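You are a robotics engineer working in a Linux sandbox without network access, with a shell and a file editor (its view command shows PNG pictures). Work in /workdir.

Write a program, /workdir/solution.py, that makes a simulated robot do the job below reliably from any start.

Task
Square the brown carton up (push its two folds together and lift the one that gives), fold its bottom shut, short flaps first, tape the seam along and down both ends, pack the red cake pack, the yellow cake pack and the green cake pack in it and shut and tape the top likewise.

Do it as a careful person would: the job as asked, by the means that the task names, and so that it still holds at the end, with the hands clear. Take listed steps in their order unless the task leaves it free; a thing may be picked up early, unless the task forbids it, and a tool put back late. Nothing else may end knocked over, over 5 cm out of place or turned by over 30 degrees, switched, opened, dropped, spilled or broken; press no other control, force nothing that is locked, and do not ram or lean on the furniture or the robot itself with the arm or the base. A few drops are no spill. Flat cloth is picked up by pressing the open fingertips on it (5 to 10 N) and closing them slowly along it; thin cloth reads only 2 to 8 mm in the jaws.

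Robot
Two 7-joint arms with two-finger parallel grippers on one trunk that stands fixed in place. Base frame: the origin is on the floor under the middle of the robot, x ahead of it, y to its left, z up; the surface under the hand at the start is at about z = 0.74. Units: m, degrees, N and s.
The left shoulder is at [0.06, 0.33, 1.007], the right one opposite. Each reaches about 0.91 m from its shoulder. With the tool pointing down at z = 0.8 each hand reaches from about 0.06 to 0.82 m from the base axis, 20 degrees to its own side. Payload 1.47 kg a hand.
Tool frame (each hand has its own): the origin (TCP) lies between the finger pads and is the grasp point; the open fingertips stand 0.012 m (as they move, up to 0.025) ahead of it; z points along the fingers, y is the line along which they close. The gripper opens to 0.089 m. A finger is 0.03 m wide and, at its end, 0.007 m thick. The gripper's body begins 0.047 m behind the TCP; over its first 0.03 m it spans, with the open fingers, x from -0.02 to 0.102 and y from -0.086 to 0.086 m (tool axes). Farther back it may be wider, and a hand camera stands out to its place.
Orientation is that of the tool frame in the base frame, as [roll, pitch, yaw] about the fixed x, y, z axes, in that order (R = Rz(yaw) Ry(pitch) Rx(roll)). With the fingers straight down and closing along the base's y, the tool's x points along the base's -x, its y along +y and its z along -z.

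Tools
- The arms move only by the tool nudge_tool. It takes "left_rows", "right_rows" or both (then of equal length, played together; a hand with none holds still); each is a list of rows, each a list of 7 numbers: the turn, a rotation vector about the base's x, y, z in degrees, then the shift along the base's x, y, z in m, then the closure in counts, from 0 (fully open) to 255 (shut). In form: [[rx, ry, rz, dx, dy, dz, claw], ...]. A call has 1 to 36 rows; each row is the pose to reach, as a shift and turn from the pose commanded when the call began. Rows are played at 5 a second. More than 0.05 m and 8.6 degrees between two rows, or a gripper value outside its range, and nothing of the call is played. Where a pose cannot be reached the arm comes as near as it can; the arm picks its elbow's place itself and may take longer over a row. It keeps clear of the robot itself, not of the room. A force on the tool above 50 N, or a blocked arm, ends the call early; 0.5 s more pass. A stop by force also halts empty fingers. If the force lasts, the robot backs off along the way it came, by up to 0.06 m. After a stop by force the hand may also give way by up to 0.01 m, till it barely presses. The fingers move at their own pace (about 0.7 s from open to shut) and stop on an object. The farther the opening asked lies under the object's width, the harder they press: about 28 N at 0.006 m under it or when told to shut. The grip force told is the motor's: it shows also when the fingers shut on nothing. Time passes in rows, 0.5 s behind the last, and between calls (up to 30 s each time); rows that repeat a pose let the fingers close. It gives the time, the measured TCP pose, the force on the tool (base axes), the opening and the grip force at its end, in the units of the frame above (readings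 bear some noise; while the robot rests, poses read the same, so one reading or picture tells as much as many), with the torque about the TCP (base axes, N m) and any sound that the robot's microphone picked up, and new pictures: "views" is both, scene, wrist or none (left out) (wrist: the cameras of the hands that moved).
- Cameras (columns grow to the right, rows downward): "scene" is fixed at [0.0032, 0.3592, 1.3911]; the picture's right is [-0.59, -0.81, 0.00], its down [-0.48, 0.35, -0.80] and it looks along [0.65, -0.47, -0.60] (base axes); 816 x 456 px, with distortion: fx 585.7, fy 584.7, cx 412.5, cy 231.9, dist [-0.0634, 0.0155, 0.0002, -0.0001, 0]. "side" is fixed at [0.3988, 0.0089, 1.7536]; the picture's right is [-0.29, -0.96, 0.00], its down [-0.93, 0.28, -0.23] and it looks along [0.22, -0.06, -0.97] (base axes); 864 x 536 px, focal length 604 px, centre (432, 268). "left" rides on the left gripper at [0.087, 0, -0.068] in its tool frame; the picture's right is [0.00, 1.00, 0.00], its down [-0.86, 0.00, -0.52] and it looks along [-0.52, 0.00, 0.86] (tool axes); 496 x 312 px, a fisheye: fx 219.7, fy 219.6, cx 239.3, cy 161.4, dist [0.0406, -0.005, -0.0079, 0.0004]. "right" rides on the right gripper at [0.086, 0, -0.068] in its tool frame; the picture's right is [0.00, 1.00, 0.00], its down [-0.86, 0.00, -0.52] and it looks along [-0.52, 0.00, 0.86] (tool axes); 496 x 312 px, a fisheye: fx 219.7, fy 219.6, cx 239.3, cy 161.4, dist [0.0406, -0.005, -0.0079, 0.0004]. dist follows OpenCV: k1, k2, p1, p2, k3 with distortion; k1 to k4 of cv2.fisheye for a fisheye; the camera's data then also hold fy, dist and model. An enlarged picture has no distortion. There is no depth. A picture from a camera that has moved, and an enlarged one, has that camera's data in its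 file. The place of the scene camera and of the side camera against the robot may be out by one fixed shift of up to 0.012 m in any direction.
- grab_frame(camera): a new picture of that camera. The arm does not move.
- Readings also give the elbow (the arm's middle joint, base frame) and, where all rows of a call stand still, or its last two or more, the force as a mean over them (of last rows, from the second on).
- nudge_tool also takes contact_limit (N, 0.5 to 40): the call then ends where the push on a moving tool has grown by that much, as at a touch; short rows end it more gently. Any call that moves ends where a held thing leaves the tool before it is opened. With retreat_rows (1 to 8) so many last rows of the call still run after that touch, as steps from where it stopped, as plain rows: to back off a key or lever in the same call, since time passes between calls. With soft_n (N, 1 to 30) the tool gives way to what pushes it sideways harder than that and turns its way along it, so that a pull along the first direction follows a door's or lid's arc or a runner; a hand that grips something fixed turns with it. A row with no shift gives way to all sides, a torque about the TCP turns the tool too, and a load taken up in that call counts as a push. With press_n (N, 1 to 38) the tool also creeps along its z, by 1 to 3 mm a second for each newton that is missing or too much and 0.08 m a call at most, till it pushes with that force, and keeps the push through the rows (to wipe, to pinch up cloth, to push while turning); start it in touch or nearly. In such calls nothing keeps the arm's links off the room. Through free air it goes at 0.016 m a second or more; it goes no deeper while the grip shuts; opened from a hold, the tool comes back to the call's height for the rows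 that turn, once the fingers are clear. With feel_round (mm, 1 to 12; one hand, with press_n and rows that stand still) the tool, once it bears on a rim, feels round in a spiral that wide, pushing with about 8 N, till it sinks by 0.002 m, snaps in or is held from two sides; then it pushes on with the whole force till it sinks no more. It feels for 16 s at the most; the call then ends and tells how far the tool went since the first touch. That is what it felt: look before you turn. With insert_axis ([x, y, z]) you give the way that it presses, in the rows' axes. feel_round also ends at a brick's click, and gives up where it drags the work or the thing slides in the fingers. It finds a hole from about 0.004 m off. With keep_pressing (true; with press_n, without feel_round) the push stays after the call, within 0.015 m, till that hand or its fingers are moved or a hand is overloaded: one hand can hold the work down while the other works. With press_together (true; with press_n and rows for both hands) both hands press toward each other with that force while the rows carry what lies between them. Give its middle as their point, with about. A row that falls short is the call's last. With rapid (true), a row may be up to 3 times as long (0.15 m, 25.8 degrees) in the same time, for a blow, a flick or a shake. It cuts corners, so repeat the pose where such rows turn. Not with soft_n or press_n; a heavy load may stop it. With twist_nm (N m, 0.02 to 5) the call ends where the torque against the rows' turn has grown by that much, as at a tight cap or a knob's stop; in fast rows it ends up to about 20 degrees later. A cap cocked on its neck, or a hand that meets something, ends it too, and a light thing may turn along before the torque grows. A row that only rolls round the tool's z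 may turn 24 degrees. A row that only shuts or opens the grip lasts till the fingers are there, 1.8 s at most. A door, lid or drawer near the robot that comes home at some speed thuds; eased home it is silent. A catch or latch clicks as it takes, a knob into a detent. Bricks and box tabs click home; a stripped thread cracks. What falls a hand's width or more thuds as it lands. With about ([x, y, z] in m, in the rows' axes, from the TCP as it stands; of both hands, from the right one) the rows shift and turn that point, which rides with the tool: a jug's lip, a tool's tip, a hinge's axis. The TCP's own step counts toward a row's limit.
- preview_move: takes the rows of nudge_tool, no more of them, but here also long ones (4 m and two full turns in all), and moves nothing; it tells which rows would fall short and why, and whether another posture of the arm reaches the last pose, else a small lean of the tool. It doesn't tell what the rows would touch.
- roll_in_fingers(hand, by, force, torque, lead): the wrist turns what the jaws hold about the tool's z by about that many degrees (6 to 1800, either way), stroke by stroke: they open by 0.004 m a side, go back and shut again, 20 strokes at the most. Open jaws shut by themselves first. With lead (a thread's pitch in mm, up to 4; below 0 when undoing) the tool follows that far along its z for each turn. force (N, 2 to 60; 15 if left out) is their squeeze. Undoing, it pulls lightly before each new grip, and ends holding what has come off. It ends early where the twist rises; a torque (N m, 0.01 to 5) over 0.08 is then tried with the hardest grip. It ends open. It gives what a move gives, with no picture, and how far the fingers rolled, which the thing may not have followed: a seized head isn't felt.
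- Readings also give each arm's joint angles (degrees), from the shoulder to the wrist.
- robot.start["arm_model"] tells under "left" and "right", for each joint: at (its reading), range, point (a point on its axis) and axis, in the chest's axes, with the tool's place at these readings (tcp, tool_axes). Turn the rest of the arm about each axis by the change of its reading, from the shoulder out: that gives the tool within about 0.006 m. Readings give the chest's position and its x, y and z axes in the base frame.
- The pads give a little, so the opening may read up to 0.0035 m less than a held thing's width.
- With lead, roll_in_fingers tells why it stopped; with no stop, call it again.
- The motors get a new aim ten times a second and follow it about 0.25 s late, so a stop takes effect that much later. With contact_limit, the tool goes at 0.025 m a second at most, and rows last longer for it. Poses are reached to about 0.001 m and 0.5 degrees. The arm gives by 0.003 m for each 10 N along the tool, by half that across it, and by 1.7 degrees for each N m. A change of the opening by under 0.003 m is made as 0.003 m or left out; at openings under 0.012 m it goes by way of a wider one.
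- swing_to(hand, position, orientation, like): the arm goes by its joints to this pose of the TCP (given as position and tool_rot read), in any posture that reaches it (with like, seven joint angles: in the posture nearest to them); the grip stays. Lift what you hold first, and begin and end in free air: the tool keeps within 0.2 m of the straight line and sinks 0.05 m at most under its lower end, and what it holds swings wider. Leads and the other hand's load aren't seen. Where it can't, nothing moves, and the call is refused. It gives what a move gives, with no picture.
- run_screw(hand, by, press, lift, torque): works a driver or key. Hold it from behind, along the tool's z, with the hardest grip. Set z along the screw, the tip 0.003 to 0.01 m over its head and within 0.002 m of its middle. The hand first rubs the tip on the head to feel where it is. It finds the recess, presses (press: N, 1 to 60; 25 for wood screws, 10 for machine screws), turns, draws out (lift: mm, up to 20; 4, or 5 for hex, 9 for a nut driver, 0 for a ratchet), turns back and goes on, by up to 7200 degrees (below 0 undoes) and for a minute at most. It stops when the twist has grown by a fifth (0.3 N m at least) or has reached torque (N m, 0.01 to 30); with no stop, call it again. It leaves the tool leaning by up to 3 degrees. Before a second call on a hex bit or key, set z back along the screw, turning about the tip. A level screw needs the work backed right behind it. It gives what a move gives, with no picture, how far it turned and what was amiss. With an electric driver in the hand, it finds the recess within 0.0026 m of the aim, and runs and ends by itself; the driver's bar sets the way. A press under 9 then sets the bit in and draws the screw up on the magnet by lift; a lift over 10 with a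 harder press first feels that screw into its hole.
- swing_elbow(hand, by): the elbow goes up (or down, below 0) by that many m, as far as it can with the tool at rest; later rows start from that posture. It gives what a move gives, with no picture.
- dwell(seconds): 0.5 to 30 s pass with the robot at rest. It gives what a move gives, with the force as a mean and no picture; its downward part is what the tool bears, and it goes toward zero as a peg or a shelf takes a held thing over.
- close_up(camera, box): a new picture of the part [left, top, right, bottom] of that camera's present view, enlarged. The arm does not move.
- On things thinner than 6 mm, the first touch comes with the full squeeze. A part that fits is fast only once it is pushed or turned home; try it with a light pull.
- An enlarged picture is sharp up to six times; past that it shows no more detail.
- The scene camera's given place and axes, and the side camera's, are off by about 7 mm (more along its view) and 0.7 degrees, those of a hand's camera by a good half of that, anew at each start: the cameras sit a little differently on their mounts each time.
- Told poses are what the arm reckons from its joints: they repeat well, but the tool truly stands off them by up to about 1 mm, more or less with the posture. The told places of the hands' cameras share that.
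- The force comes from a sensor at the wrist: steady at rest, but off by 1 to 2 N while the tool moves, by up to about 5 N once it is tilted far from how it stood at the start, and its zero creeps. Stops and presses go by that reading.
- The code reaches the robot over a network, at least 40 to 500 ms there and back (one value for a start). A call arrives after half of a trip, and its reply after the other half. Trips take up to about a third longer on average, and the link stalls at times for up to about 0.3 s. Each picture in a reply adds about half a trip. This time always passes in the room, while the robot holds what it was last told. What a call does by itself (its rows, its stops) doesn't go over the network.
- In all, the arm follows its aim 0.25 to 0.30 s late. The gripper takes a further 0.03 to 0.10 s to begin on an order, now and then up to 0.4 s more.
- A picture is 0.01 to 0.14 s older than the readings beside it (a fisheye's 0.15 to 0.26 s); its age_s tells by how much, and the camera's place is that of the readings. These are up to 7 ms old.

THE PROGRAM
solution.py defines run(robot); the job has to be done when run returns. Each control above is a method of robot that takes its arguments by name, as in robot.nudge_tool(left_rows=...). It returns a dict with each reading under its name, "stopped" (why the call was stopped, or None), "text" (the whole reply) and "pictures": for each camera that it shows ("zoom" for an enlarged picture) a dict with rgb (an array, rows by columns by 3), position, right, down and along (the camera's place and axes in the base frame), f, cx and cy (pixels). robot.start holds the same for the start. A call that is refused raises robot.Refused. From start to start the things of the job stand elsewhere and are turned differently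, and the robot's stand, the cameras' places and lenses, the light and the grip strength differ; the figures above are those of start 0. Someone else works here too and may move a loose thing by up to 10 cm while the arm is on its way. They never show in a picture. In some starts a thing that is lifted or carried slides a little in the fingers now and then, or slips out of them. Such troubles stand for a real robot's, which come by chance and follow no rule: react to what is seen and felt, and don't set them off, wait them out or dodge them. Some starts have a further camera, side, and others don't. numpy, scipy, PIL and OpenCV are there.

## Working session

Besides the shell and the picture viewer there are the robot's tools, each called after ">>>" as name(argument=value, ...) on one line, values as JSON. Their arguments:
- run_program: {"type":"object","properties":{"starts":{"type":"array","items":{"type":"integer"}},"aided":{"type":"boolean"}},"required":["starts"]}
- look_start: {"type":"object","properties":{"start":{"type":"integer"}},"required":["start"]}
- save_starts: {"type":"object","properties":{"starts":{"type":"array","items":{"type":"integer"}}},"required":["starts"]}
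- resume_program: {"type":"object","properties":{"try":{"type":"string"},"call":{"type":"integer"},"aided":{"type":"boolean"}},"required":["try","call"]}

Start 0 reads:
time_s: 0.0
left_position: [0.4937, 0.2013, 0.9926]
left_tool_rot: [180.0, -0.1, 179.9]
left_force: [0.0, 0.0, 0.0]
left_torque: [0.0, 0.0, 0.0]
left_width: 0.0888
left_finger_force: 0.1
left_joint angles: [105.6, -29.7, -76.3, 115.7, -29.9, 74.4, -139.9]
left_elbow: [0.1449, 0.445, 1.2679]
right_position: [0.4162, -0.2036, 1.0505]
right_tool_rot: [-180.0, 0.1, 179.9]
right_force: [0.0, 0.0, 0.0]
right_torque: [0.0, 0.0, 0.0]
right_width: 0.0888
right_finger_force: 0.0
right_joint angles: [80.3, -32.3, -47.2, 121.9, -23.4, 82.1, -138.5]
right_elbow: [0.077, -0.4608, 1.2738]
chest position: [0.0001, -0.0002, 1.0069]
chest axes: [[1.0, -0.0002, 0.0], [0.0002, 1.0, 0.0], [0.0, 0.0, 1.0]]
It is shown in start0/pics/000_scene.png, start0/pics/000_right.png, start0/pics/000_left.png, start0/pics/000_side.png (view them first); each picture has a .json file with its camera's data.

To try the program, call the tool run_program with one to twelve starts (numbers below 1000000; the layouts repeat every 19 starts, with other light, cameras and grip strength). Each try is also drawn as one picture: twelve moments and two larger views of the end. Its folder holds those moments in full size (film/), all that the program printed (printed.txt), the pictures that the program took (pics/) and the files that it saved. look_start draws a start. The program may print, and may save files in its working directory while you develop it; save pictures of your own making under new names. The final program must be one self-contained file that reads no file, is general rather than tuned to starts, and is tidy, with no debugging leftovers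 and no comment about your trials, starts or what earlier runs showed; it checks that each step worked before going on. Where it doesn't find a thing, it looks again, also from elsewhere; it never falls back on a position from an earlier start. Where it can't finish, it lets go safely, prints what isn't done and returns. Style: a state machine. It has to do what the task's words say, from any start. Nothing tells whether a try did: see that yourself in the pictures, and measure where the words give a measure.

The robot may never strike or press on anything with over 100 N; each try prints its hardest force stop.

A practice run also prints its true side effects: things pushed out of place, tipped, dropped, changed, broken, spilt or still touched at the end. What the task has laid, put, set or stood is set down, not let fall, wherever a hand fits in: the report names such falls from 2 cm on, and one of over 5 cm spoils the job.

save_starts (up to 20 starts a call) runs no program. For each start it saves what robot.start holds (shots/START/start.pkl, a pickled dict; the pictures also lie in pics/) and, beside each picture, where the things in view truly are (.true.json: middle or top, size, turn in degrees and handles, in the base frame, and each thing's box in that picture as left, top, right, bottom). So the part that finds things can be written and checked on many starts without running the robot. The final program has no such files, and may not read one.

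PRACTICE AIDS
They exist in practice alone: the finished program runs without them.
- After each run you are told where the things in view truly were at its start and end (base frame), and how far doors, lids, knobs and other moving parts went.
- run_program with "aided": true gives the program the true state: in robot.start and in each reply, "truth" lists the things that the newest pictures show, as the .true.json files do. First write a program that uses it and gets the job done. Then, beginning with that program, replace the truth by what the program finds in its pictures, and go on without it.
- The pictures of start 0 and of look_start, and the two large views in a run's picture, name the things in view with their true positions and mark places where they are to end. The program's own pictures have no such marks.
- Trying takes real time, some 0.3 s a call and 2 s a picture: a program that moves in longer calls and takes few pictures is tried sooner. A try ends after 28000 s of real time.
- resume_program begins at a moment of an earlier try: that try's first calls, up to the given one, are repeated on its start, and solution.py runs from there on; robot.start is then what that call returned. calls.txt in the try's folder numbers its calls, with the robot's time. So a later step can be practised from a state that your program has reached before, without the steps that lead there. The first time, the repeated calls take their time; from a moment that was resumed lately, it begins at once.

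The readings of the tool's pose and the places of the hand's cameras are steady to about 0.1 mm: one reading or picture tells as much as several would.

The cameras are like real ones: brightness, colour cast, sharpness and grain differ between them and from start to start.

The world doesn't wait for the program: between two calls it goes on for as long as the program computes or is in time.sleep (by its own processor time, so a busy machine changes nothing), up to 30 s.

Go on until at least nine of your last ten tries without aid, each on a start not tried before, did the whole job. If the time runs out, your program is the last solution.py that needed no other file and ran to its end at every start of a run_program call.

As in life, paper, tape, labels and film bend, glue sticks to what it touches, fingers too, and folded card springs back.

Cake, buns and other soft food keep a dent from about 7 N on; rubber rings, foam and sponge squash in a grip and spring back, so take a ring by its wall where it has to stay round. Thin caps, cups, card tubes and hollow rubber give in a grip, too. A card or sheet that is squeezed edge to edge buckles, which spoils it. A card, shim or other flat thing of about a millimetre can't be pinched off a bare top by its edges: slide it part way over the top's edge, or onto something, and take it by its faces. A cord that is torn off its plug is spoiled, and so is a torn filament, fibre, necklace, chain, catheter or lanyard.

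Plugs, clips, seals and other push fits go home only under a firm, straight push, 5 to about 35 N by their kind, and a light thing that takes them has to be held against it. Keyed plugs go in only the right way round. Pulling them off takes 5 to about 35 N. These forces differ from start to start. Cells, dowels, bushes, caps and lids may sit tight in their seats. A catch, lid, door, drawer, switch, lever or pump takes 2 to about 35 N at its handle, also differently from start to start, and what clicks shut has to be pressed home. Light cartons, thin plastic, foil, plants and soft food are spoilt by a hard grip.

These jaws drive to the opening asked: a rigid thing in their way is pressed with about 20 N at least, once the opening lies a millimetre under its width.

```bash
cd /workdir; ls -laR . | head -50; for f in start0/pics/*.json; do echo $f; cat $f; echo; done; nproc; free -g; python3 -V; pip list 2>/dev/null
```

```text
.:
total 16
drwxr-xr-x  4 agent agent 4096 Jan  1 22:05 .
drwxr-xr-x 22 root  root  4096 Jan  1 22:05 ..
drwxr-xr-x  2 agent agent 4096 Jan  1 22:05 pics
drwxr-xr-x  3 agent agent 4096 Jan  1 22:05 start0

./pics:
total 8
drwxr-xr-x 2 agent agent 4096 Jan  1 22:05 .
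drwxr-xr-x 4 agent agent 4096 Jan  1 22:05 ..

./start0:
total 12
drwxr-xr-x 3 agent agent 4096 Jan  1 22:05 .
drwxr-xr-x 4 agent agent 4096 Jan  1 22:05 ..
drwxr-xr-x 2 agent agent 4096 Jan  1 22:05 pics

./start0/pics:
total 1576
drwxr-xr-x 2 agent agent   4096 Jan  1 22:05 .
drwxr-xr-x 3 agent agent   4096 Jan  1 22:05 ..
-rw-r--r-- 1 agent agent    272 Jan  1  1970 000_left.json
-rw-r--r-- 1 agent agent 207308 Jan  1  1970 000_left.png
-rw-r--r-- 1 agent agent    272 Jan  1  1970 000_right.json
-rw-r--r-- 1 agent agent 232876 Jan  1  1970 000_right.png
-rw-r--r-- 1 agent agent    278 Jan  1  1970 000_scene.json
-rw-r--r-- 1 agent agent 468478 Jan  1  1970 000_scene.png
-rw-r--r-- 1 agent agent    199 Jan  1  1970 000_side.json
-rw-r--r-- 1 agent agent 674367 Jan  1  1970 000_side.png
start0/pics/000_left.json
{"position": [0.4074, 0.2015, 1.0602], "right": [0.0018, 1.0, 0.0005], "down": [0.8572, -0.0018, 0.5149], "along": [0.5149, -0.0005, -0.8572], "f": 219.7, "cx": 239.3, "cy": 161.4, "fy": 219.6, "dist": [0.0406, -0.005, -0.0079, 0.0004], "model": "fisheye", "age_s": 0.253}
start0/pics/000_right.json
{"position": [0.3297, -0.2036, 1.1171], "right": [0.003, 1.0, 0.0003], "down": [0.8561, -0.0027, 0.5168], "along": [0.5168, -0.0013, -0.8561], "f": 219.7, "cx": 239.3, "cy": 161.4, "fy": 219.6, "dist": [0.0406, -0.005, -0.0079, 0.0004], "model": "fisheye", "age_s": 0.202}
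start0/pics/000_scene.json
{"position": [0.0032, 0.3592, 1.3911], "right": [-0.5907, -0.8069, 0.0], "down": [-0.4814, 0.3524, -0.8026], "along": [0.6476, -0.4741, -0.5966], "f": 585.7, "cx": 412.5, "cy": 231.9, "fy": 584.7, "dist": [-0.0634, 0.0155, 0.0002, -0.0001, 0], "model": "radial", "age_s": 0.035}
start0/pics/000_side.json
{"position": [0.3988, 0.0089, 1.7536], "right": [-0.2861, -0.9582, 0.0], "down": [-0.9336, 0.2788, -0.2251], "along": [0.2157, -0.0644, -0.9743], "f": 603.8, "cx": 432.0, "cy": 268.0, "age_s": 0.048}
2
               total        used        free      shared  buff/cache   available
Mem:               3           0           3           0           0           3
Swap:              0           0           0
Python 3.13.15
```

View /workdir/start0/pics/000_scene.png

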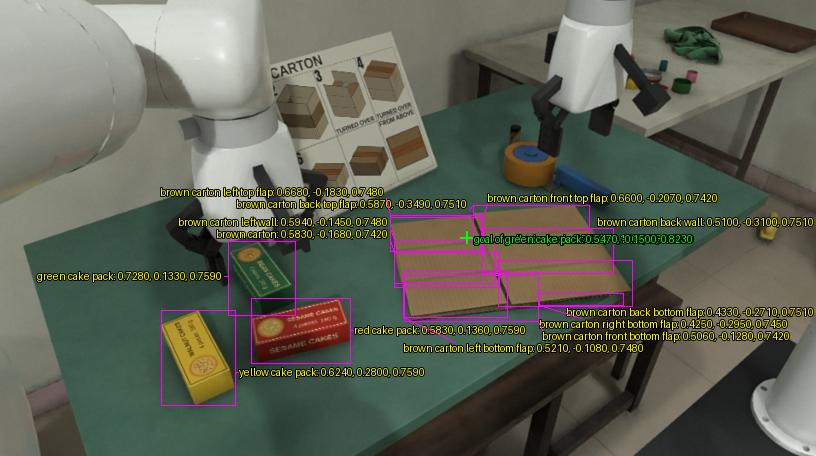

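View /workdir/start0/pics/000_side.png

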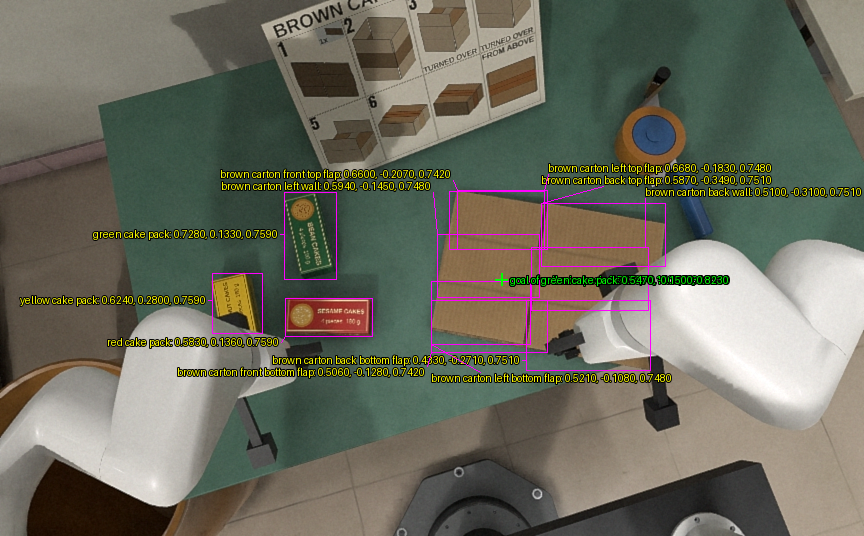

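View /workdir/start0/pics/000_left.png

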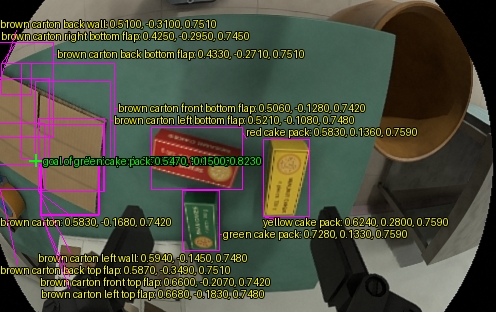

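View /workdir/start0/pics/000_right.png

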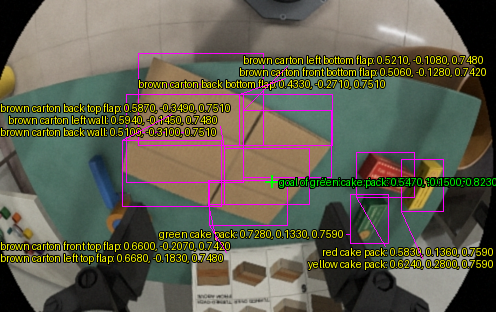

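>>> save_starts(starts=[0,1,2,3,4,5,6,7,8,9,10,11,12,13,14,15,16,17,18])

```text
shots/0: start.pkl, pics/000_scene.true.json, pics/000_right.true.json, pics/000_left.true.json, pics/000_side.true.json
shots/1: start.pkl, pics/000_scene.true.json, pics/000_right.true.json, pics/000_left.true.json, pics/000_side.true.json
shots/2: start.pkl, pics/000_scene.true.json, pics/000_right.true.json, pics/000_left.true.json, pics/000_side.true.json
shots/3: start.pkl, pics/000_scene.true.json, pics/000_right.true.json, pics/000_left.true.json, pics/000_side.true.json
shots/4: start.pkl, pics/000_scene.true.json, pics/000_right.true.json, pics/000_left.true.json, pics/000_side.true.json
shots/5: start.pkl, pics/000_scene.true.json, pics/000_right.true.json, pics/000_left.true.json, pics/000_side.true.json
shots/6: start.pkl, pics/000_scene.true.json, pics/000_right.true.json, pics/000_left.true.json, pics/000_side.true.json
shots/7: start.pkl, pics/000_scene.true.json, pics/000_right.true.json, pics/000_left.true.json, pics/000_side.true.json
shots/8: start.pkl, pics/000_scene.true.json, pics/000_right.true.json, pics/000_left.true.json, pics/000_side.true.json
shots/9: start.pkl, pics/000_scene.true.json, pics/000_right.true.json, pics/000_left.true.json, pics/000_side.true.json
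shots/10: start.pkl, pics/000_scene.true.json, pics/000_right.true.json, pics/000_left.true.json, pics/000_side.true.json
shots/11: start.pkl, pics/000_scene.true.json, pics/000_right.true.json, pics/000_left.true.json, pics/000_side.true.json
shots/12: start.pkl, pics/000_scene.true.json, pics/000_right.true.json, pics/000_left.true.json, pics/000_side.true.json
shots/13: start.pkl, pics/000_scene.true.json, pics/000_right.true.json, pics/000_left.true.json, pics/000_side.true.json
shots/14: start.pkl, pics/000_scene.true.json, pics/000_right.true.json, pics/000_left.true.json, pics/000_side.true.json
shots/15: start.pkl, pics/000_scene.true.json, pics/000_right.true.json, pics/000_left.true.json, pics/000_side.true.json
shots/16: start.pkl, pics/000_scene.true.json, pics/000_right.true.json, pics/000_left.true.json, pics/000_side.true.json
shots/17: start.pkl, pics/000_scene.true.json, pics/000_right.true.json, pics/000_left.true.json, pics/000_side.true.json
shots/18: start.pkl, pics/000_scene.true.json, pics/000_right.true.json, pics/000_left.true.json, pics/000_side.true.json
```

```bash
cd /workdir; ls; ls shots shots/0 shots/0/*; python3 -c "
import numpy, scipy, cv2, PIL; print(numpy.__version__, scipy.__version__, cv2.__version__, PIL.__version__)
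import pkgutil; print([m.name for m in pkgutil.iter_modules() if 'site-packages' in str(m.module_finder)])"
```

```text
pics
shots
start0
shots/0/start.pkl

shots:
0
1
10
11
12
13
14
15
16
17
18
2
3
4
5
6
7
8
9

shots/0:
pics
start.pkl

shots/0/pics:
000_left.json
000_left.png
000_left.true.json
000_right.json
000_right.png
000_right.true.json
000_scene.json
000_scene.png
000_scene.true.json
000_side.json
000_side.png
000_side.true.json
2.3.5 1.16.1 4.12.0 12.3.0
['OpenGL', 'PIL', 'absl', 'etils', 'fsspec', 'glfw', 'importlib_resources', 'mujoco', 'numpy', 'scipy', 'typing_extensions', 'zipp']
```

```bash
cd /workdir; cat shots/0/pics/000_side.true.json; echo; python3 -c "
import pickle
d=pickle.load(open('shots/0/start.pkl','rb'))
for k,v in d.items():
    if k=='pictures':
        for c,p in v.items(): print(c,{a:(b if a!='rgb' else b.shape) for a,b in p.items()})
    else: print(k,':',v)
"
```

```text
{"time_s": 0.0, "things": [{"name": "brown carton", "centre": [0.583, -0.168, 0.742], "size": [0.21, 0.091, 0.004], "yaw": -117.0, "tilt": 0, "foot_top_z": [0.74, 0.743]}, {"name": "red cake pack", "centre": [0.583, 0.136, 0.759], "size": [0.135, 0.056, 0.038], "yaw": -107.0, "tilt": 0, "foot_top_z": [0.74, 0.778], "box": [285, 298, 372, 336]}, {"name": "brown carton inside", "top": [0.547, -0.15, 0.823], "size": [0.198, 0.148], "yaw": -117.0}, {"name": "yellow cake pack", "centre": [0.624, 0.28, 0.759], "size": [0.135, 0.056, 0.038], "yaw": -2.0, "tilt": 0, "foot_top_z": [0.74, 0.778], "box": [212, 273, 262, 333]}, {"name": "green cake pack", "centre": [0.728, 0.133, 0.759], "size": [0.135, 0.056, 0.038], "yaw": 178.0, "tilt": 0, "foot_top_z": [0.74, 0.778], "box": [284, 192, 336, 279]}, {"name": "brown carton back bottom flap", "centre": [0.433, -0.271, 0.751], "handles":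 [[0.389, -0.286, 0.751]], "moves": "turns", "axis": [-0.46, -0.89, 0.0], "pivot": [0.469, -0.289, 0.751], "now": 0.0, "shut_open": [90.0, 0.0], "box": [526, 300, 650, 370]}, {"name": "brown carton right bottom flap", "centre": [0.425, -0.295, 0.745], "handles": [[0.408, -0.257, 0.744]], "moves": "turns", "axis": [0.46, 0.89, -0.03], "pivot": [0.461, -0.313, 0.745], "now": -0.0, "shut_open": [90.0, 0.0]}, {"name": "brown carton front bottom flap", "centre": [0.506, -0.128, 0.742], "handles": [[0.493, -0.083, 0.742]], "moves": "turns", "axis": [0.46, 0.89, 0.0], "pivot": [0.542, -0.147, 0.742], "now": 0.0, "shut_open": [90.0, 0.0], "box": [431, 300, 547, 352]}, {"name": "brown carton back wall", "centre": [0.51, -0.31, 0.751], "moves": "turns", "axis": [-0.89, 0.46, 0.0], "pivot": [0.462, -0.403, 0.749], "now": 178.0, "shut_open": [90.0, 0.0], "box": [531, 247, 648, 310]}, {"name": "brown carton left bottom flap", "centre": [0.521, -0.108, 0.748], "handles": [[0.48, -0.116, 0.749]], "moves": "turns", "axis": [-0.46, -0.89, 0.03], "pivot": [0.557, -0.126, 0.748], "now": 0.0, "shut_open": [90.0, 0.0], "box": [431, 281, 530, 344]}, {"name": "brown carton left wall", "centre": [0.594, -0.145, 0.748], "moves": "turns", "axis": [-0.89, 0.46, 0.0], "pivot": [0.558, -0.217, 0.749], "now": 2.0, "shut_open": [90.0, 0.0], "box": [437, 234, 539, 297]}, {"name": "brown carton back top flap", "centre": [0.587, -0.349, 0.751], "handles": [[0.615, -0.364, 0.751]], "moves": "turns", "axis": [0.46, 0.89, 0.0], "pivot": [0.55, -0.331, 0.751], "now": 0.0, "shut_open": [90.0, 0.0], "box": [541, 203, 665, 266]}, {"name": "brown carton front top flap", "centre": [0.66, -0.207, 0.742], "handles": [[0.688, -0.222, 0.742]], "moves": "turns", "axis": [-0.46, -0.89, 0.0], "pivot": [0.623, -0.188, 0.742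], "now": 0.0, "shut_open": [90.0, 0.0], "box": [457, 190, 547, 249]}, {"name": "brown carton left top flap", "centre": [0.668, -0.183, 0.748], "handles": [[0.696, -0.198, 0.748]], "moves": "turns", "axis": [0.46, 0.89, -0.03], "pivot": [0.631, -0.164, 0.748], "now": 0.0, "shut_open": [90.0, 0.0], "box": [449, 191, 544, 249]}]}
stopped : None
text : time_s: 0.0
left_position: [0.4937, 0.2013, 0.9926]
left_tool_rot: [180.0, -0.1, 179.9]
left_force: [0.0, 0.0, 0.0]
left_torque: [0.0, 0.0, 0.0]
left_width: 0.0888
left_finger_force: 0.1
left_joint angles: [105.6, -29.7, -76.3, 115.7, -29.9, 74.4, -139.9]
left_elbow: [0.1449, 0.445, 1.2679]
right_position: [0.4162, -0.2036, 1.0505]
right_tool_rot: [-180.0, 0.1, 179.9]
right_force: [0.0, 0.0, 0.0]
right_torque: [0.0, 0.0, 0.0]
right_width: 0.0888
right_finger_force: 0.0
right_joint angles: [80.3, -32.3, -47.2, 121.9, -23.4, 82.1, -138.5]
right_elbow: [0.077, -0.4608, 1.2738]
chest position: [0.0001, -0.0002, 1.0069]
chest axes: [[1.0, -0.0002, 0.0], [0.0002, 1.0, 0.0], [0.0, 0.0, 1.0]]
time_s : 0.0
left_position : [0.4937, 0.2013, 0.9926]
left_tool_rot : [180.0, -0.1, 179.9]
left_force : [0.0, 0.0, 0.0]
left_torque : [0.0, 0.0, 0.0]
left_width : 0.0888
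left_finger_force : 0.1
left_joint angles : [105.6, -29.7, -76.3, 115.7, -29.9, 74.4, -139.9]
left_elbow : [0.1449, 0.445, 1.2679]
right_position : [0.4162, -0.2036, 1.0505]
right_tool_rot : [-180.0, 0.1, 179.9]
right_force : [0.0, 0.0, 0.0]
right_torque : [0.0, 0.0, 0.0]
right_width : 0.0888
right_finger_force : 0.0
right_joint angles : [80.3, -32.3, -47.2, 121.9, -23.4, 82.1, -138.5]
right_elbow : [0.077, -0.4608, 1.2738]
chest position : [0.0001, -0.0002, 1.0069]
chest axes : [[1.0, -0.0002, 0.0], [0.0002, 1.0, 0.0], [0.0, 0.0, 1.0]]
scene {'position': array([0.0032, 0.3592, 1.3911]), 'right': array([-0.5907, -0.8069,  0.    ]), 'down': array([-0.4814,  0.3524, -0.8026]), 'along': array([ 0.6476, -0.4741, -0.5966]), 'f': 585.7, 'cx': 412.5, 'cy': 231.9, 'fy': 584.7, 'dist': array([-0.0634,  0.0155,  0.0002, -0.0001,  0.    ]), 'model': 'radial', 'age_s': 0.035, 'rgb': (456, 816, 3)}
right {'position': array([ 0.3297, -0.2036,  1.1171]), 'right': array([3.e-03, 1.e+00, 3.e-04]), 'down': array([ 0.8561, -0.0027,  0.5168]), 'along': array([ 0.5168, -0.0013, -0.8561]), 'f': 219.7, 'cx': 239.3, 'cy': 161.4, 'fy': 219.6, 'dist': array([ 0.0406, -0.005 , -0.0079,  0.0004]), 'model': 'fisheye', 'age_s': 0.202, 'rgb': (312, 496, 3)}
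left {'position': array([0.4074, 0.2015, 1.0602]), 'right': array([1.8e-03, 1.0e+00, 5.0e-04]), 'down': array([ 0.8572, -0.0018,  0.5149]), 'along': array([ 5.149e-01, -5.000e-04, -8.572e-01]), 'f': 219.7, 'cx': 239.3, 'cy': 161.4, 'fy': 219.6, 'dist': array([ 0.0406, -0.005 , -0.0079,  0.0004]), 'model': 'fisheye', 'age_s': 0.253, 'rgb': (312, 496, 3)}
side {'position': array([0.3988, 0.0089, 1.7536]), 'right': array([-0.2861, -0.9582,  0.    ]), 'down': array([-0.9336,  0.2788, -0.2251]), 'along': array([ 0.2157, -0.0644, -0.9743]), 'f': 603.8, 'cx': 432.0, 'cy': 268.0, 'age_s': 0.048, 'rgb': (536, 864, 3)}
arm_model : {'left': {'at': [105.64, -29.66, -76.3, 115.69, -29.92, 74.36, -139.89], 'range': [[-175.0, 175.0], [-116.0, 118.0], [-175.0, 175.0], [-3.0, 181.0], [-175.0, 175.0], [-95.0, 178.0], [-175.0, 175.0]], 'point': [[0.06, 0.33, 0.0], [0.06, 0.33, 0.0], [0.0991, 0.4696, 0.2546], [0.1453, 0.4455, 0.2608], [0.436, 0.2505, 0.2326], [0.436, 0.2505, 0.2326], [0.4939, 0.2015, 0.1355]], 'axis': [[0.0, 0.0, -1.0], [0.963, -0.2696, 0.0], [-0.1334, -0.4765, -0.869], [0.4558, 0.7491, -0.4807], [-0.7352, 0.6213, 0.271], [0.6453, 0.764, -0.0007], [0.0016, -0.0003, 1.0]], 'slides': [False, False, False, False, False, False, False], 'tcp': [0.4937, 0.2015, -0.0143], 'tool_axes': [[-1.0, 0.0013, 0.0016], [0.0013, 1.0, 0.0003], [-0.0016, 0.0003, -1.0]]}, 'right': {'at': [80.32, -32.34, -47.17, 121.86, -23.36, 82.08, -138.5], 'range': [[-175.0, 175.0], [-116.0, 118.0], [-175.0, 175.0], [-3.0, 181.0], [-175.0, 175.0], [-95.0, 178.0], [-175.0, 175.0]], 'point': [[0.06, -0.33, 0.0], [0.06, -0.33, 0.0], [0.0336, -0.4845, 0.2476], [0.0767, -0.4613, 0.2666], [0.3589, -0.2537, 0.2902], [0.3589, -0.2537, 0.2902], [0.4161, -0.2034, 0.1932]], 'axis': [[0.0, 0.0, 1.0], [-0.9858, 0.1682, 0.0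], [-0.09, -0.5273, 0.8449], [-0.566, 0.7251, 0.3923], [0.7435, 0.6545, -0.1371], [-0.6608, 0.7505, -0.0005], [0.0009, 0.0001, -1.0]], 'slides': [False, False, False, False, False, False, False], 'tcp': [0.4162, -0.2034, 0.0434], 'tool_axes': [[-1.0, 0.0024, -0.0009], [0.0024, 1.0, 0.0001], [0.0009, 0.0001, -1.0]]}}
```

View /workdir/shots/0/pics/000_side.png

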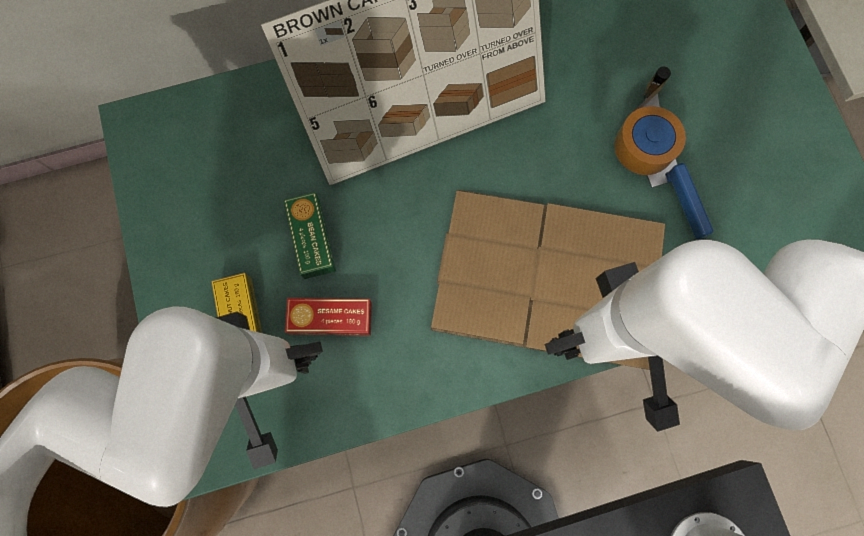

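```bash
cd /workdir; mkdir -p v; cat > mont.py <<'E'
import sys
from PIL import Image, ImageDraw
def mont(files,out,cols,scale=1.0,labels=None,crop=None):
    ims=[Image.open(f).convert('RGB') for f in files]
    if crop: ims=[i.crop(crop) for i in ims]
    w=int(max(i.width for i in ims)*scale);h=int(max(i.height for i in ims)*scale)
    rows=(len(ims)+cols-1)//cols
    M=Image.new('RGB',(w*cols,h*rows))
    for k,i in enumerate(ims):
        i=i.resize((int(i.width*scale),int(i.height*scale)),Image.LANCZOS)
        d=ImageDraw.Draw(i); d.text((3,3),labels[k] if labels else files[k][-28:],fill=(255,255,0))
        M.paste(i,((k%cols)*w,(k//cols)*h))
    M.save(out)
if __name__=='__main__':
    mont(sys.argv[4:],sys.argv[1],int(sys.argv[2]),float(sys.argv[3]))
E
python3 mont.py v/a.png 4 0.55 $(for i in $(seq 0 18); do echo shots/$i/pics/000_side.png; done)
python3 mont.py v/b.png 4 0.55 $(for i in $(seq 0 18); do echo shots/$i/pics/000_scene.png; done)
python3 - <<'E'
import json,pickle
for i in range(19):
    T={}
    for c in ['scene','side','left','right']:
        for t in json.load(open(f'shots/{i}/pics/000_{c}.true.json'))['things']: T[t['name']]=t
    d=pickle.load(open(f'shots/{i}/start.pkl','rb'))
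    print(i,[ (n[:6],T[n].get('centre',T[n].get('top')),T[n]['size'],T[n]['yaw']) for n in T if 'size' in T[n]])
    print('   ',d['left_position'],d['right_position'],d['chest position'],[n for n in T if 'size' not in T[n] and 'carton' not in n])
E
```

```text
0 [('brown ', [0.583, -0.168, 0.742], [0.21, 0.091, 0.004], -117.0), ('red ca', [0.583, 0.136, 0.759], [0.135, 0.056, 0.038], -107.0), ('brown ', [0.547, -0.15, 0.823], [0.198, 0.148], -117.0), ('yellow', [0.624, 0.28, 0.759], [0.135, 0.056, 0.038], -2.0), ('green ', [0.728, 0.133, 0.759], [0.135, 0.056, 0.038], 178.0)]
    [0.4937, 0.2013, 0.9926] [0.4162, -0.2036, 1.0505] [0.0001, -0.0002, 1.0069] []
1 [('brown ', [0.53, -0.092, 0.742], [0.21, 0.091, 0.004], -103.0), ('red ca', [0.536, 0.259, 0.759], [0.135, 0.056, 0.038], -130.0), ('brown ', [0.492, -0.083, 0.823], [0.198, 0.148], -103.0), ('yellow', [0.485, 0.116, 0.759], [0.135, 0.056, 0.038], -160.0), ('green ', [0.713, 0.077, 0.759], [0.135, 0.056, 0.038], -153.0)]
    [0.5384, 0.3329, 1.0129] [0.4382, -0.1465, 1.051] [0.0001, -0.0001, 1.0071] []
2 [('brown ', [0.546, -0.002, 0.742], [0.21, 0.091, 0.004], -95.0), ('red ca', [0.411, 0.177, 0.759], [0.135, 0.056, 0.038], -67.0), ('brown ', [0.507, 0.001, 0.823], [0.198, 0.148], -95.0), ('yellow', [0.543, 0.265, 0.759], [0.135, 0.056, 0.038], -52.0), ('green ', [0.768, 0.278, 0.759], [0.135, 0.056, 0.038], -2.0), ('leafle', [0.829, -0.02, 0.873], [0.42, 0.193, 0.265], -109.0)]
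    [0.4654, 0.3312, 1.0185] [0.4485, -0.1148, 1.0536] [0.0001, 0.0001, 1.0071] []
3 [('brown ', [0.478, -0.176, 0.742], [0.21, 0.091, 0.004], -103.0), ('red ca', [0.702, -0.104, 0.759], [0.135, 0.056, 0.038], -126.0), ('brown ', [0.439, -0.167, 0.823], [0.198, 0.148], -103.0), ('yellow', [0.441, 0.086, 0.759], [0.135, 0.056, 0.038], -161.0), ('green ', [0.712, 0.081, 0.759], [0.135, 0.056, 0.038], -76.0)]
    [0.4423, 0.1369, 0.9878] [0.4059, -0.2221, 1.0413] [-0.0, -0.0, 1.0069] []
4 [('brown ', [0.571, -0.102, 0.742], [0.21, 0.091, 0.004], -77.0), ('red ca', [0.478, 0.113, 0.759], [0.135, 0.056, 0.038], 86.0), ('brown ', [0.533, -0.111, 0.823], [0.198, 0.148], -77.0), ('yellow', [0.572, 0.182, 0.759], [0.135, 0.056, 0.038], -105.0), ('green ', [0.756, 0.142, 0.759], [0.135, 0.056, 0.038], -121.0)]
    [0.4796, 0.2351, 1.0134] [0.4219, -0.1903, 1.0294] [-0.0001, 0.0, 1.0071] []
5 [('brown ', [0.473, -0.105, 0.742], [0.21, 0.091, 0.004], -49.0), ('red ca', [0.358, 0.261, 0.759], [0.135, 0.056, 0.038], 76.0), ('brown ', [0.443, -0.131, 0.823], [0.198, 0.148], -49.0), ('yellow', [0.488, 0.196, 0.759], [0.135, 0.056, 0.038], -111.0), ('green ', [0.647, 0.263, 0.759], [0.135, 0.056, 0.038], 25.0)]
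    [0.4663, 0.2337, 0.977] [0.4523, -0.0973, 1.0479] [-0.0001, -0.0, 1.0068] []
6 [('red ca', [0.495, 0.092, 0.759], [0.135, 0.056, 0.038], 39.0), ('brown ', [0.562, -0.099, 0.823], [0.198, 0.148], -108.0), ('yellow', [0.634, 0.156, 0.759], [0.135, 0.056, 0.038], -106.0), ('green ', [0.749, 0.103, 0.759], [0.135, 0.056, 0.038], -96.0), ('blue t', [0.605, -0.461, 0.769], [0.307, 0.125, 0.058], -22.0), ('leafle', [0.975, -0.193, 0.873], [0.42, 0.193, 0.265], -76.0)]
    [0.4394, 0.1464, 1.0617] [0.6022, -0.2766, 1.0054] [-0.0, -0.0, 1.007] []
7 [('brown ', [0.611, -0.088, 0.742], [0.21, 0.091, 0.004], -104.0), ('red ca', [0.493, 0.194, 0.759], [0.135, 0.056, 0.038], -112.0), ('brown ', [0.572, -0.078, 0.823], [0.198, 0.148], -104.0), ('yellow', [0.662, 0.262, 0.759], [0.135, 0.056, 0.038], 179.0), ('green ', [0.697, 0.181, 0.759], [0.135, 0.056, 0.038], 174.0)]
    [0.4865, 0.3318, 1.0246] [0.4402, -0.1413, 1.0583] [-0.0001, -0.0, 1.007] []
8 [('brown ', [0.46, -0.169, 0.742], [0.21, 0.091, 0.004], -76.0), ('red ca', [0.443, 0.039, 0.759], [0.135, 0.056, 0.038], -107.0), ('brown ', [0.422, -0.178, 0.823], [0.198, 0.148], -76.0), ('yellow', [0.556, 0.036, 0.759], [0.135, 0.056, 0.038], -109.0), ('green ', [0.781, 0.057, 0.759], [0.135, 0.056, 0.038], -73.0)]
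    [0.3829, 0.0805, 1.0623] [0.42, -0.1943, 1.0564] [0.0, -0.0, 1.007] []
9 [('red ca', [0.452, 0.172, 0.759], [0.135, 0.056, 0.038], -117.0), ('brown ', [0.651, -0.047, 0.823], [0.198, 0.148], -88.0), ('yellow', [0.597, 0.147, 0.759], [0.135, 0.056, 0.038], 83.0), ('green ', [0.678, 0.295, 0.759], [0.135, 0.056, 0.038], 162.0)]
    [0.4217, 0.1914, 1.0607] [0.3652, -0.1416, 1.08] [0.0001, -0.0, 1.0071] []
10 [('brown ', [0.495, -0.132, 0.742], [0.21, 0.091, 0.004], -22.0), ('red ca', [0.407, 0.19, 0.759], [0.135, 0.056, 0.038], 179.0), ('brown ', [0.48, -0.169, 0.823], [0.198, 0.148], -22.0), ('yellow', [0.399, 0.062, 0.759], [0.135, 0.056, 0.038], -86.0), ('green ', [0.648, 0.099, 0.759], [0.135, 0.056, 0.038], 130.0), ('blue t', [0.59, -0.49, 0.769], [0.307, 0.125, 0.058], 10.0)]
    [0.4418, 0.1386, 1.0234] [0.4627, -0.215, 0.9763] [0.0, -0.0001, 1.007] []
11 [('brown ', [0.516, -0.253, 0.742], [0.21, 0.091, 0.004], -75.0), ('red ca', [0.475, 0.22, 0.759], [0.135, 0.056, 0.038], -20.0), ('brown ', [0.478, -0.263, 0.823], [0.198, 0.148], -75.0), ('yellow', [0.634, -0.013, 0.759], [0.135, 0.056, 0.038], -73.0), ('green ', [0.425, -0.033, 0.759], [0.135, 0.056, 0.038], -165.0)]
    [0.3807, 0.0908, 1.0825] [0.4006, -0.2322, 1.0681] [0.0, -0.0001, 1.007] []
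12 [('brown ', [0.52, -0.17, 0.742], [0.21, 0.091, 0.004], -90.0), ('red ca', [0.412, 0.166, 0.759], [0.135, 0.056, 0.038], 98.0), ('brown ', [0.48, -0.17, 0.823], [0.198, 0.148], -90.0), ('yellow', [0.525, 0.075, 0.759], [0.135, 0.056, 0.038], -93.0), ('green ', [0.682, 0.142, 0.759], [0.135, 0.056, 0.038], -30.0)]
    [0.4417, 0.1381, 1.0553] [0.4015, -0.2305, 1.0355] [-0.0001, -0.0001, 1.007] []
13 [('brown ', [0.678, -0.198, 0.742], [0.21, 0.091, 0.004], -76.0), ('red ca', [0.493, 0.042, 0.759], [0.135, 0.056, 0.038], 147.0), ('brown ', [0.639, -0.207, 0.823], [0.198, 0.148], -76.0), ('yellow', [0.661, 0.105, 0.759], [0.135, 0.056, 0.038], -113.0), ('green ', [0.806, 0.07, 0.759], [0.135, 0.056, 0.038], 41.0), ('blue t', [0.673, -0.569, 0.769], [0.307, 0.125, 0.058], 1.0)]
    [0.4367, 0.1536, 0.9942] [0.5209, -0.3197, 0.981] [-0.0, -0.0001, 1.0069] []
14 [('brown ', [0.646, -0.049, 0.742], [0.21, 0.091, 0.004], -98.0), ('red ca', [0.542, 0.239, 0.759], [0.135, 0.056, 0.038], -134.0), ('brown ', [0.606, -0.043, 0.823], [0.198, 0.148], -98.0), ('yellow', [0.683, 0.209, 0.759], [0.135, 0.056, 0.038], -100.0), ('green ', [0.882, 0.217, 0.759], [0.135, 0.056, 0.038], -105.0)]
    [0.3988, 0.2353, 1.0493] [0.4408, -0.1419, 1.0109] [0.0001, -0.0, 1.0071] []
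15 [('brown ', [0.52, -0.198, 0.742], [0.21, 0.091, 0.004], -94.0), ('red ca', [0.495, -0.014, 0.759], [0.135, 0.056, 0.038], -176.0), ('brown ', [0.481, -0.195, 0.823], [0.198, 0.148], -94.0), ('yellow', [0.548, 0.11, 0.759], [0.135, 0.056, 0.038], 83.0), ('green ', [0.773, 0.119, 0.759], [0.135, 0.056, 0.038], -114.0)]
    [0.5096, 0.179, 0.9856] [0.4053, -0.2229, 1.0551] [-0.0, 0.0001, 1.007] []
16 [('brown ', [0.618, -0.069, 0.742], [0.21, 0.091, 0.004], -78.0), ('red ca', [0.495, 0.146, 0.759], [0.135, 0.056, 0.038], 55.0), ('brown ', [0.579, -0.077, 0.823], [0.198, 0.148], -78.0), ('yellow', [0.64, 0.224, 0.759], [0.135, 0.056, 0.038], -105.0), ('green ', [0.778, 0.148, 0.759], [0.135, 0.056, 0.038], 38.0)]
    [0.4276, 0.1775, 1.0299] [0.3752, -0.1122, 1.0782] [0.0001, 0.0, 1.007] []
17 [('brown ', [0.381, -0.052, 0.742], [0.21, 0.091, 0.004], -71.0), ('red ca', [0.34, 0.148, 0.759], [0.135, 0.056, 0.038], -81.0), ('brown ', [0.344, -0.065, 0.823], [0.198, 0.148], -71.0), ('yellow', [0.519, 0.142, 0.759], [0.135, 0.056, 0.038], 78.0), ('green ', [0.642, 0.214, 0.759], [0.135, 0.056, 0.038], -120.0)]
    [0.3763, 0.2696, 1.0792] [0.3688, -0.1308, 1.0743] [0.0, 0.0, 1.0071] []
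18 [('brown ', [0.613, -0.194, 0.742], [0.21, 0.091, 0.004], -73.0), ('red ca', [0.548, 0.057, 0.759], [0.135, 0.056, 0.038], 66.0), ('brown ', [0.575, -0.206, 0.823], [0.198, 0.148], -73.0), ('yellow', [0.725, 0.021, 0.759], [0.135, 0.056, 0.038], 19.0), ('green ', [0.701, 0.201, 0.759], [0.135, 0.056, 0.038], -115.0), ('blue t', [0.677, -0.544, 0.769], [0.307, 0.125, 0.058], 1.0)]
    [0.4503, 0.1079, 1.0194] [0.4815, -0.292, 1.0147] [0.0001, 0.0001, 1.0072] []
```

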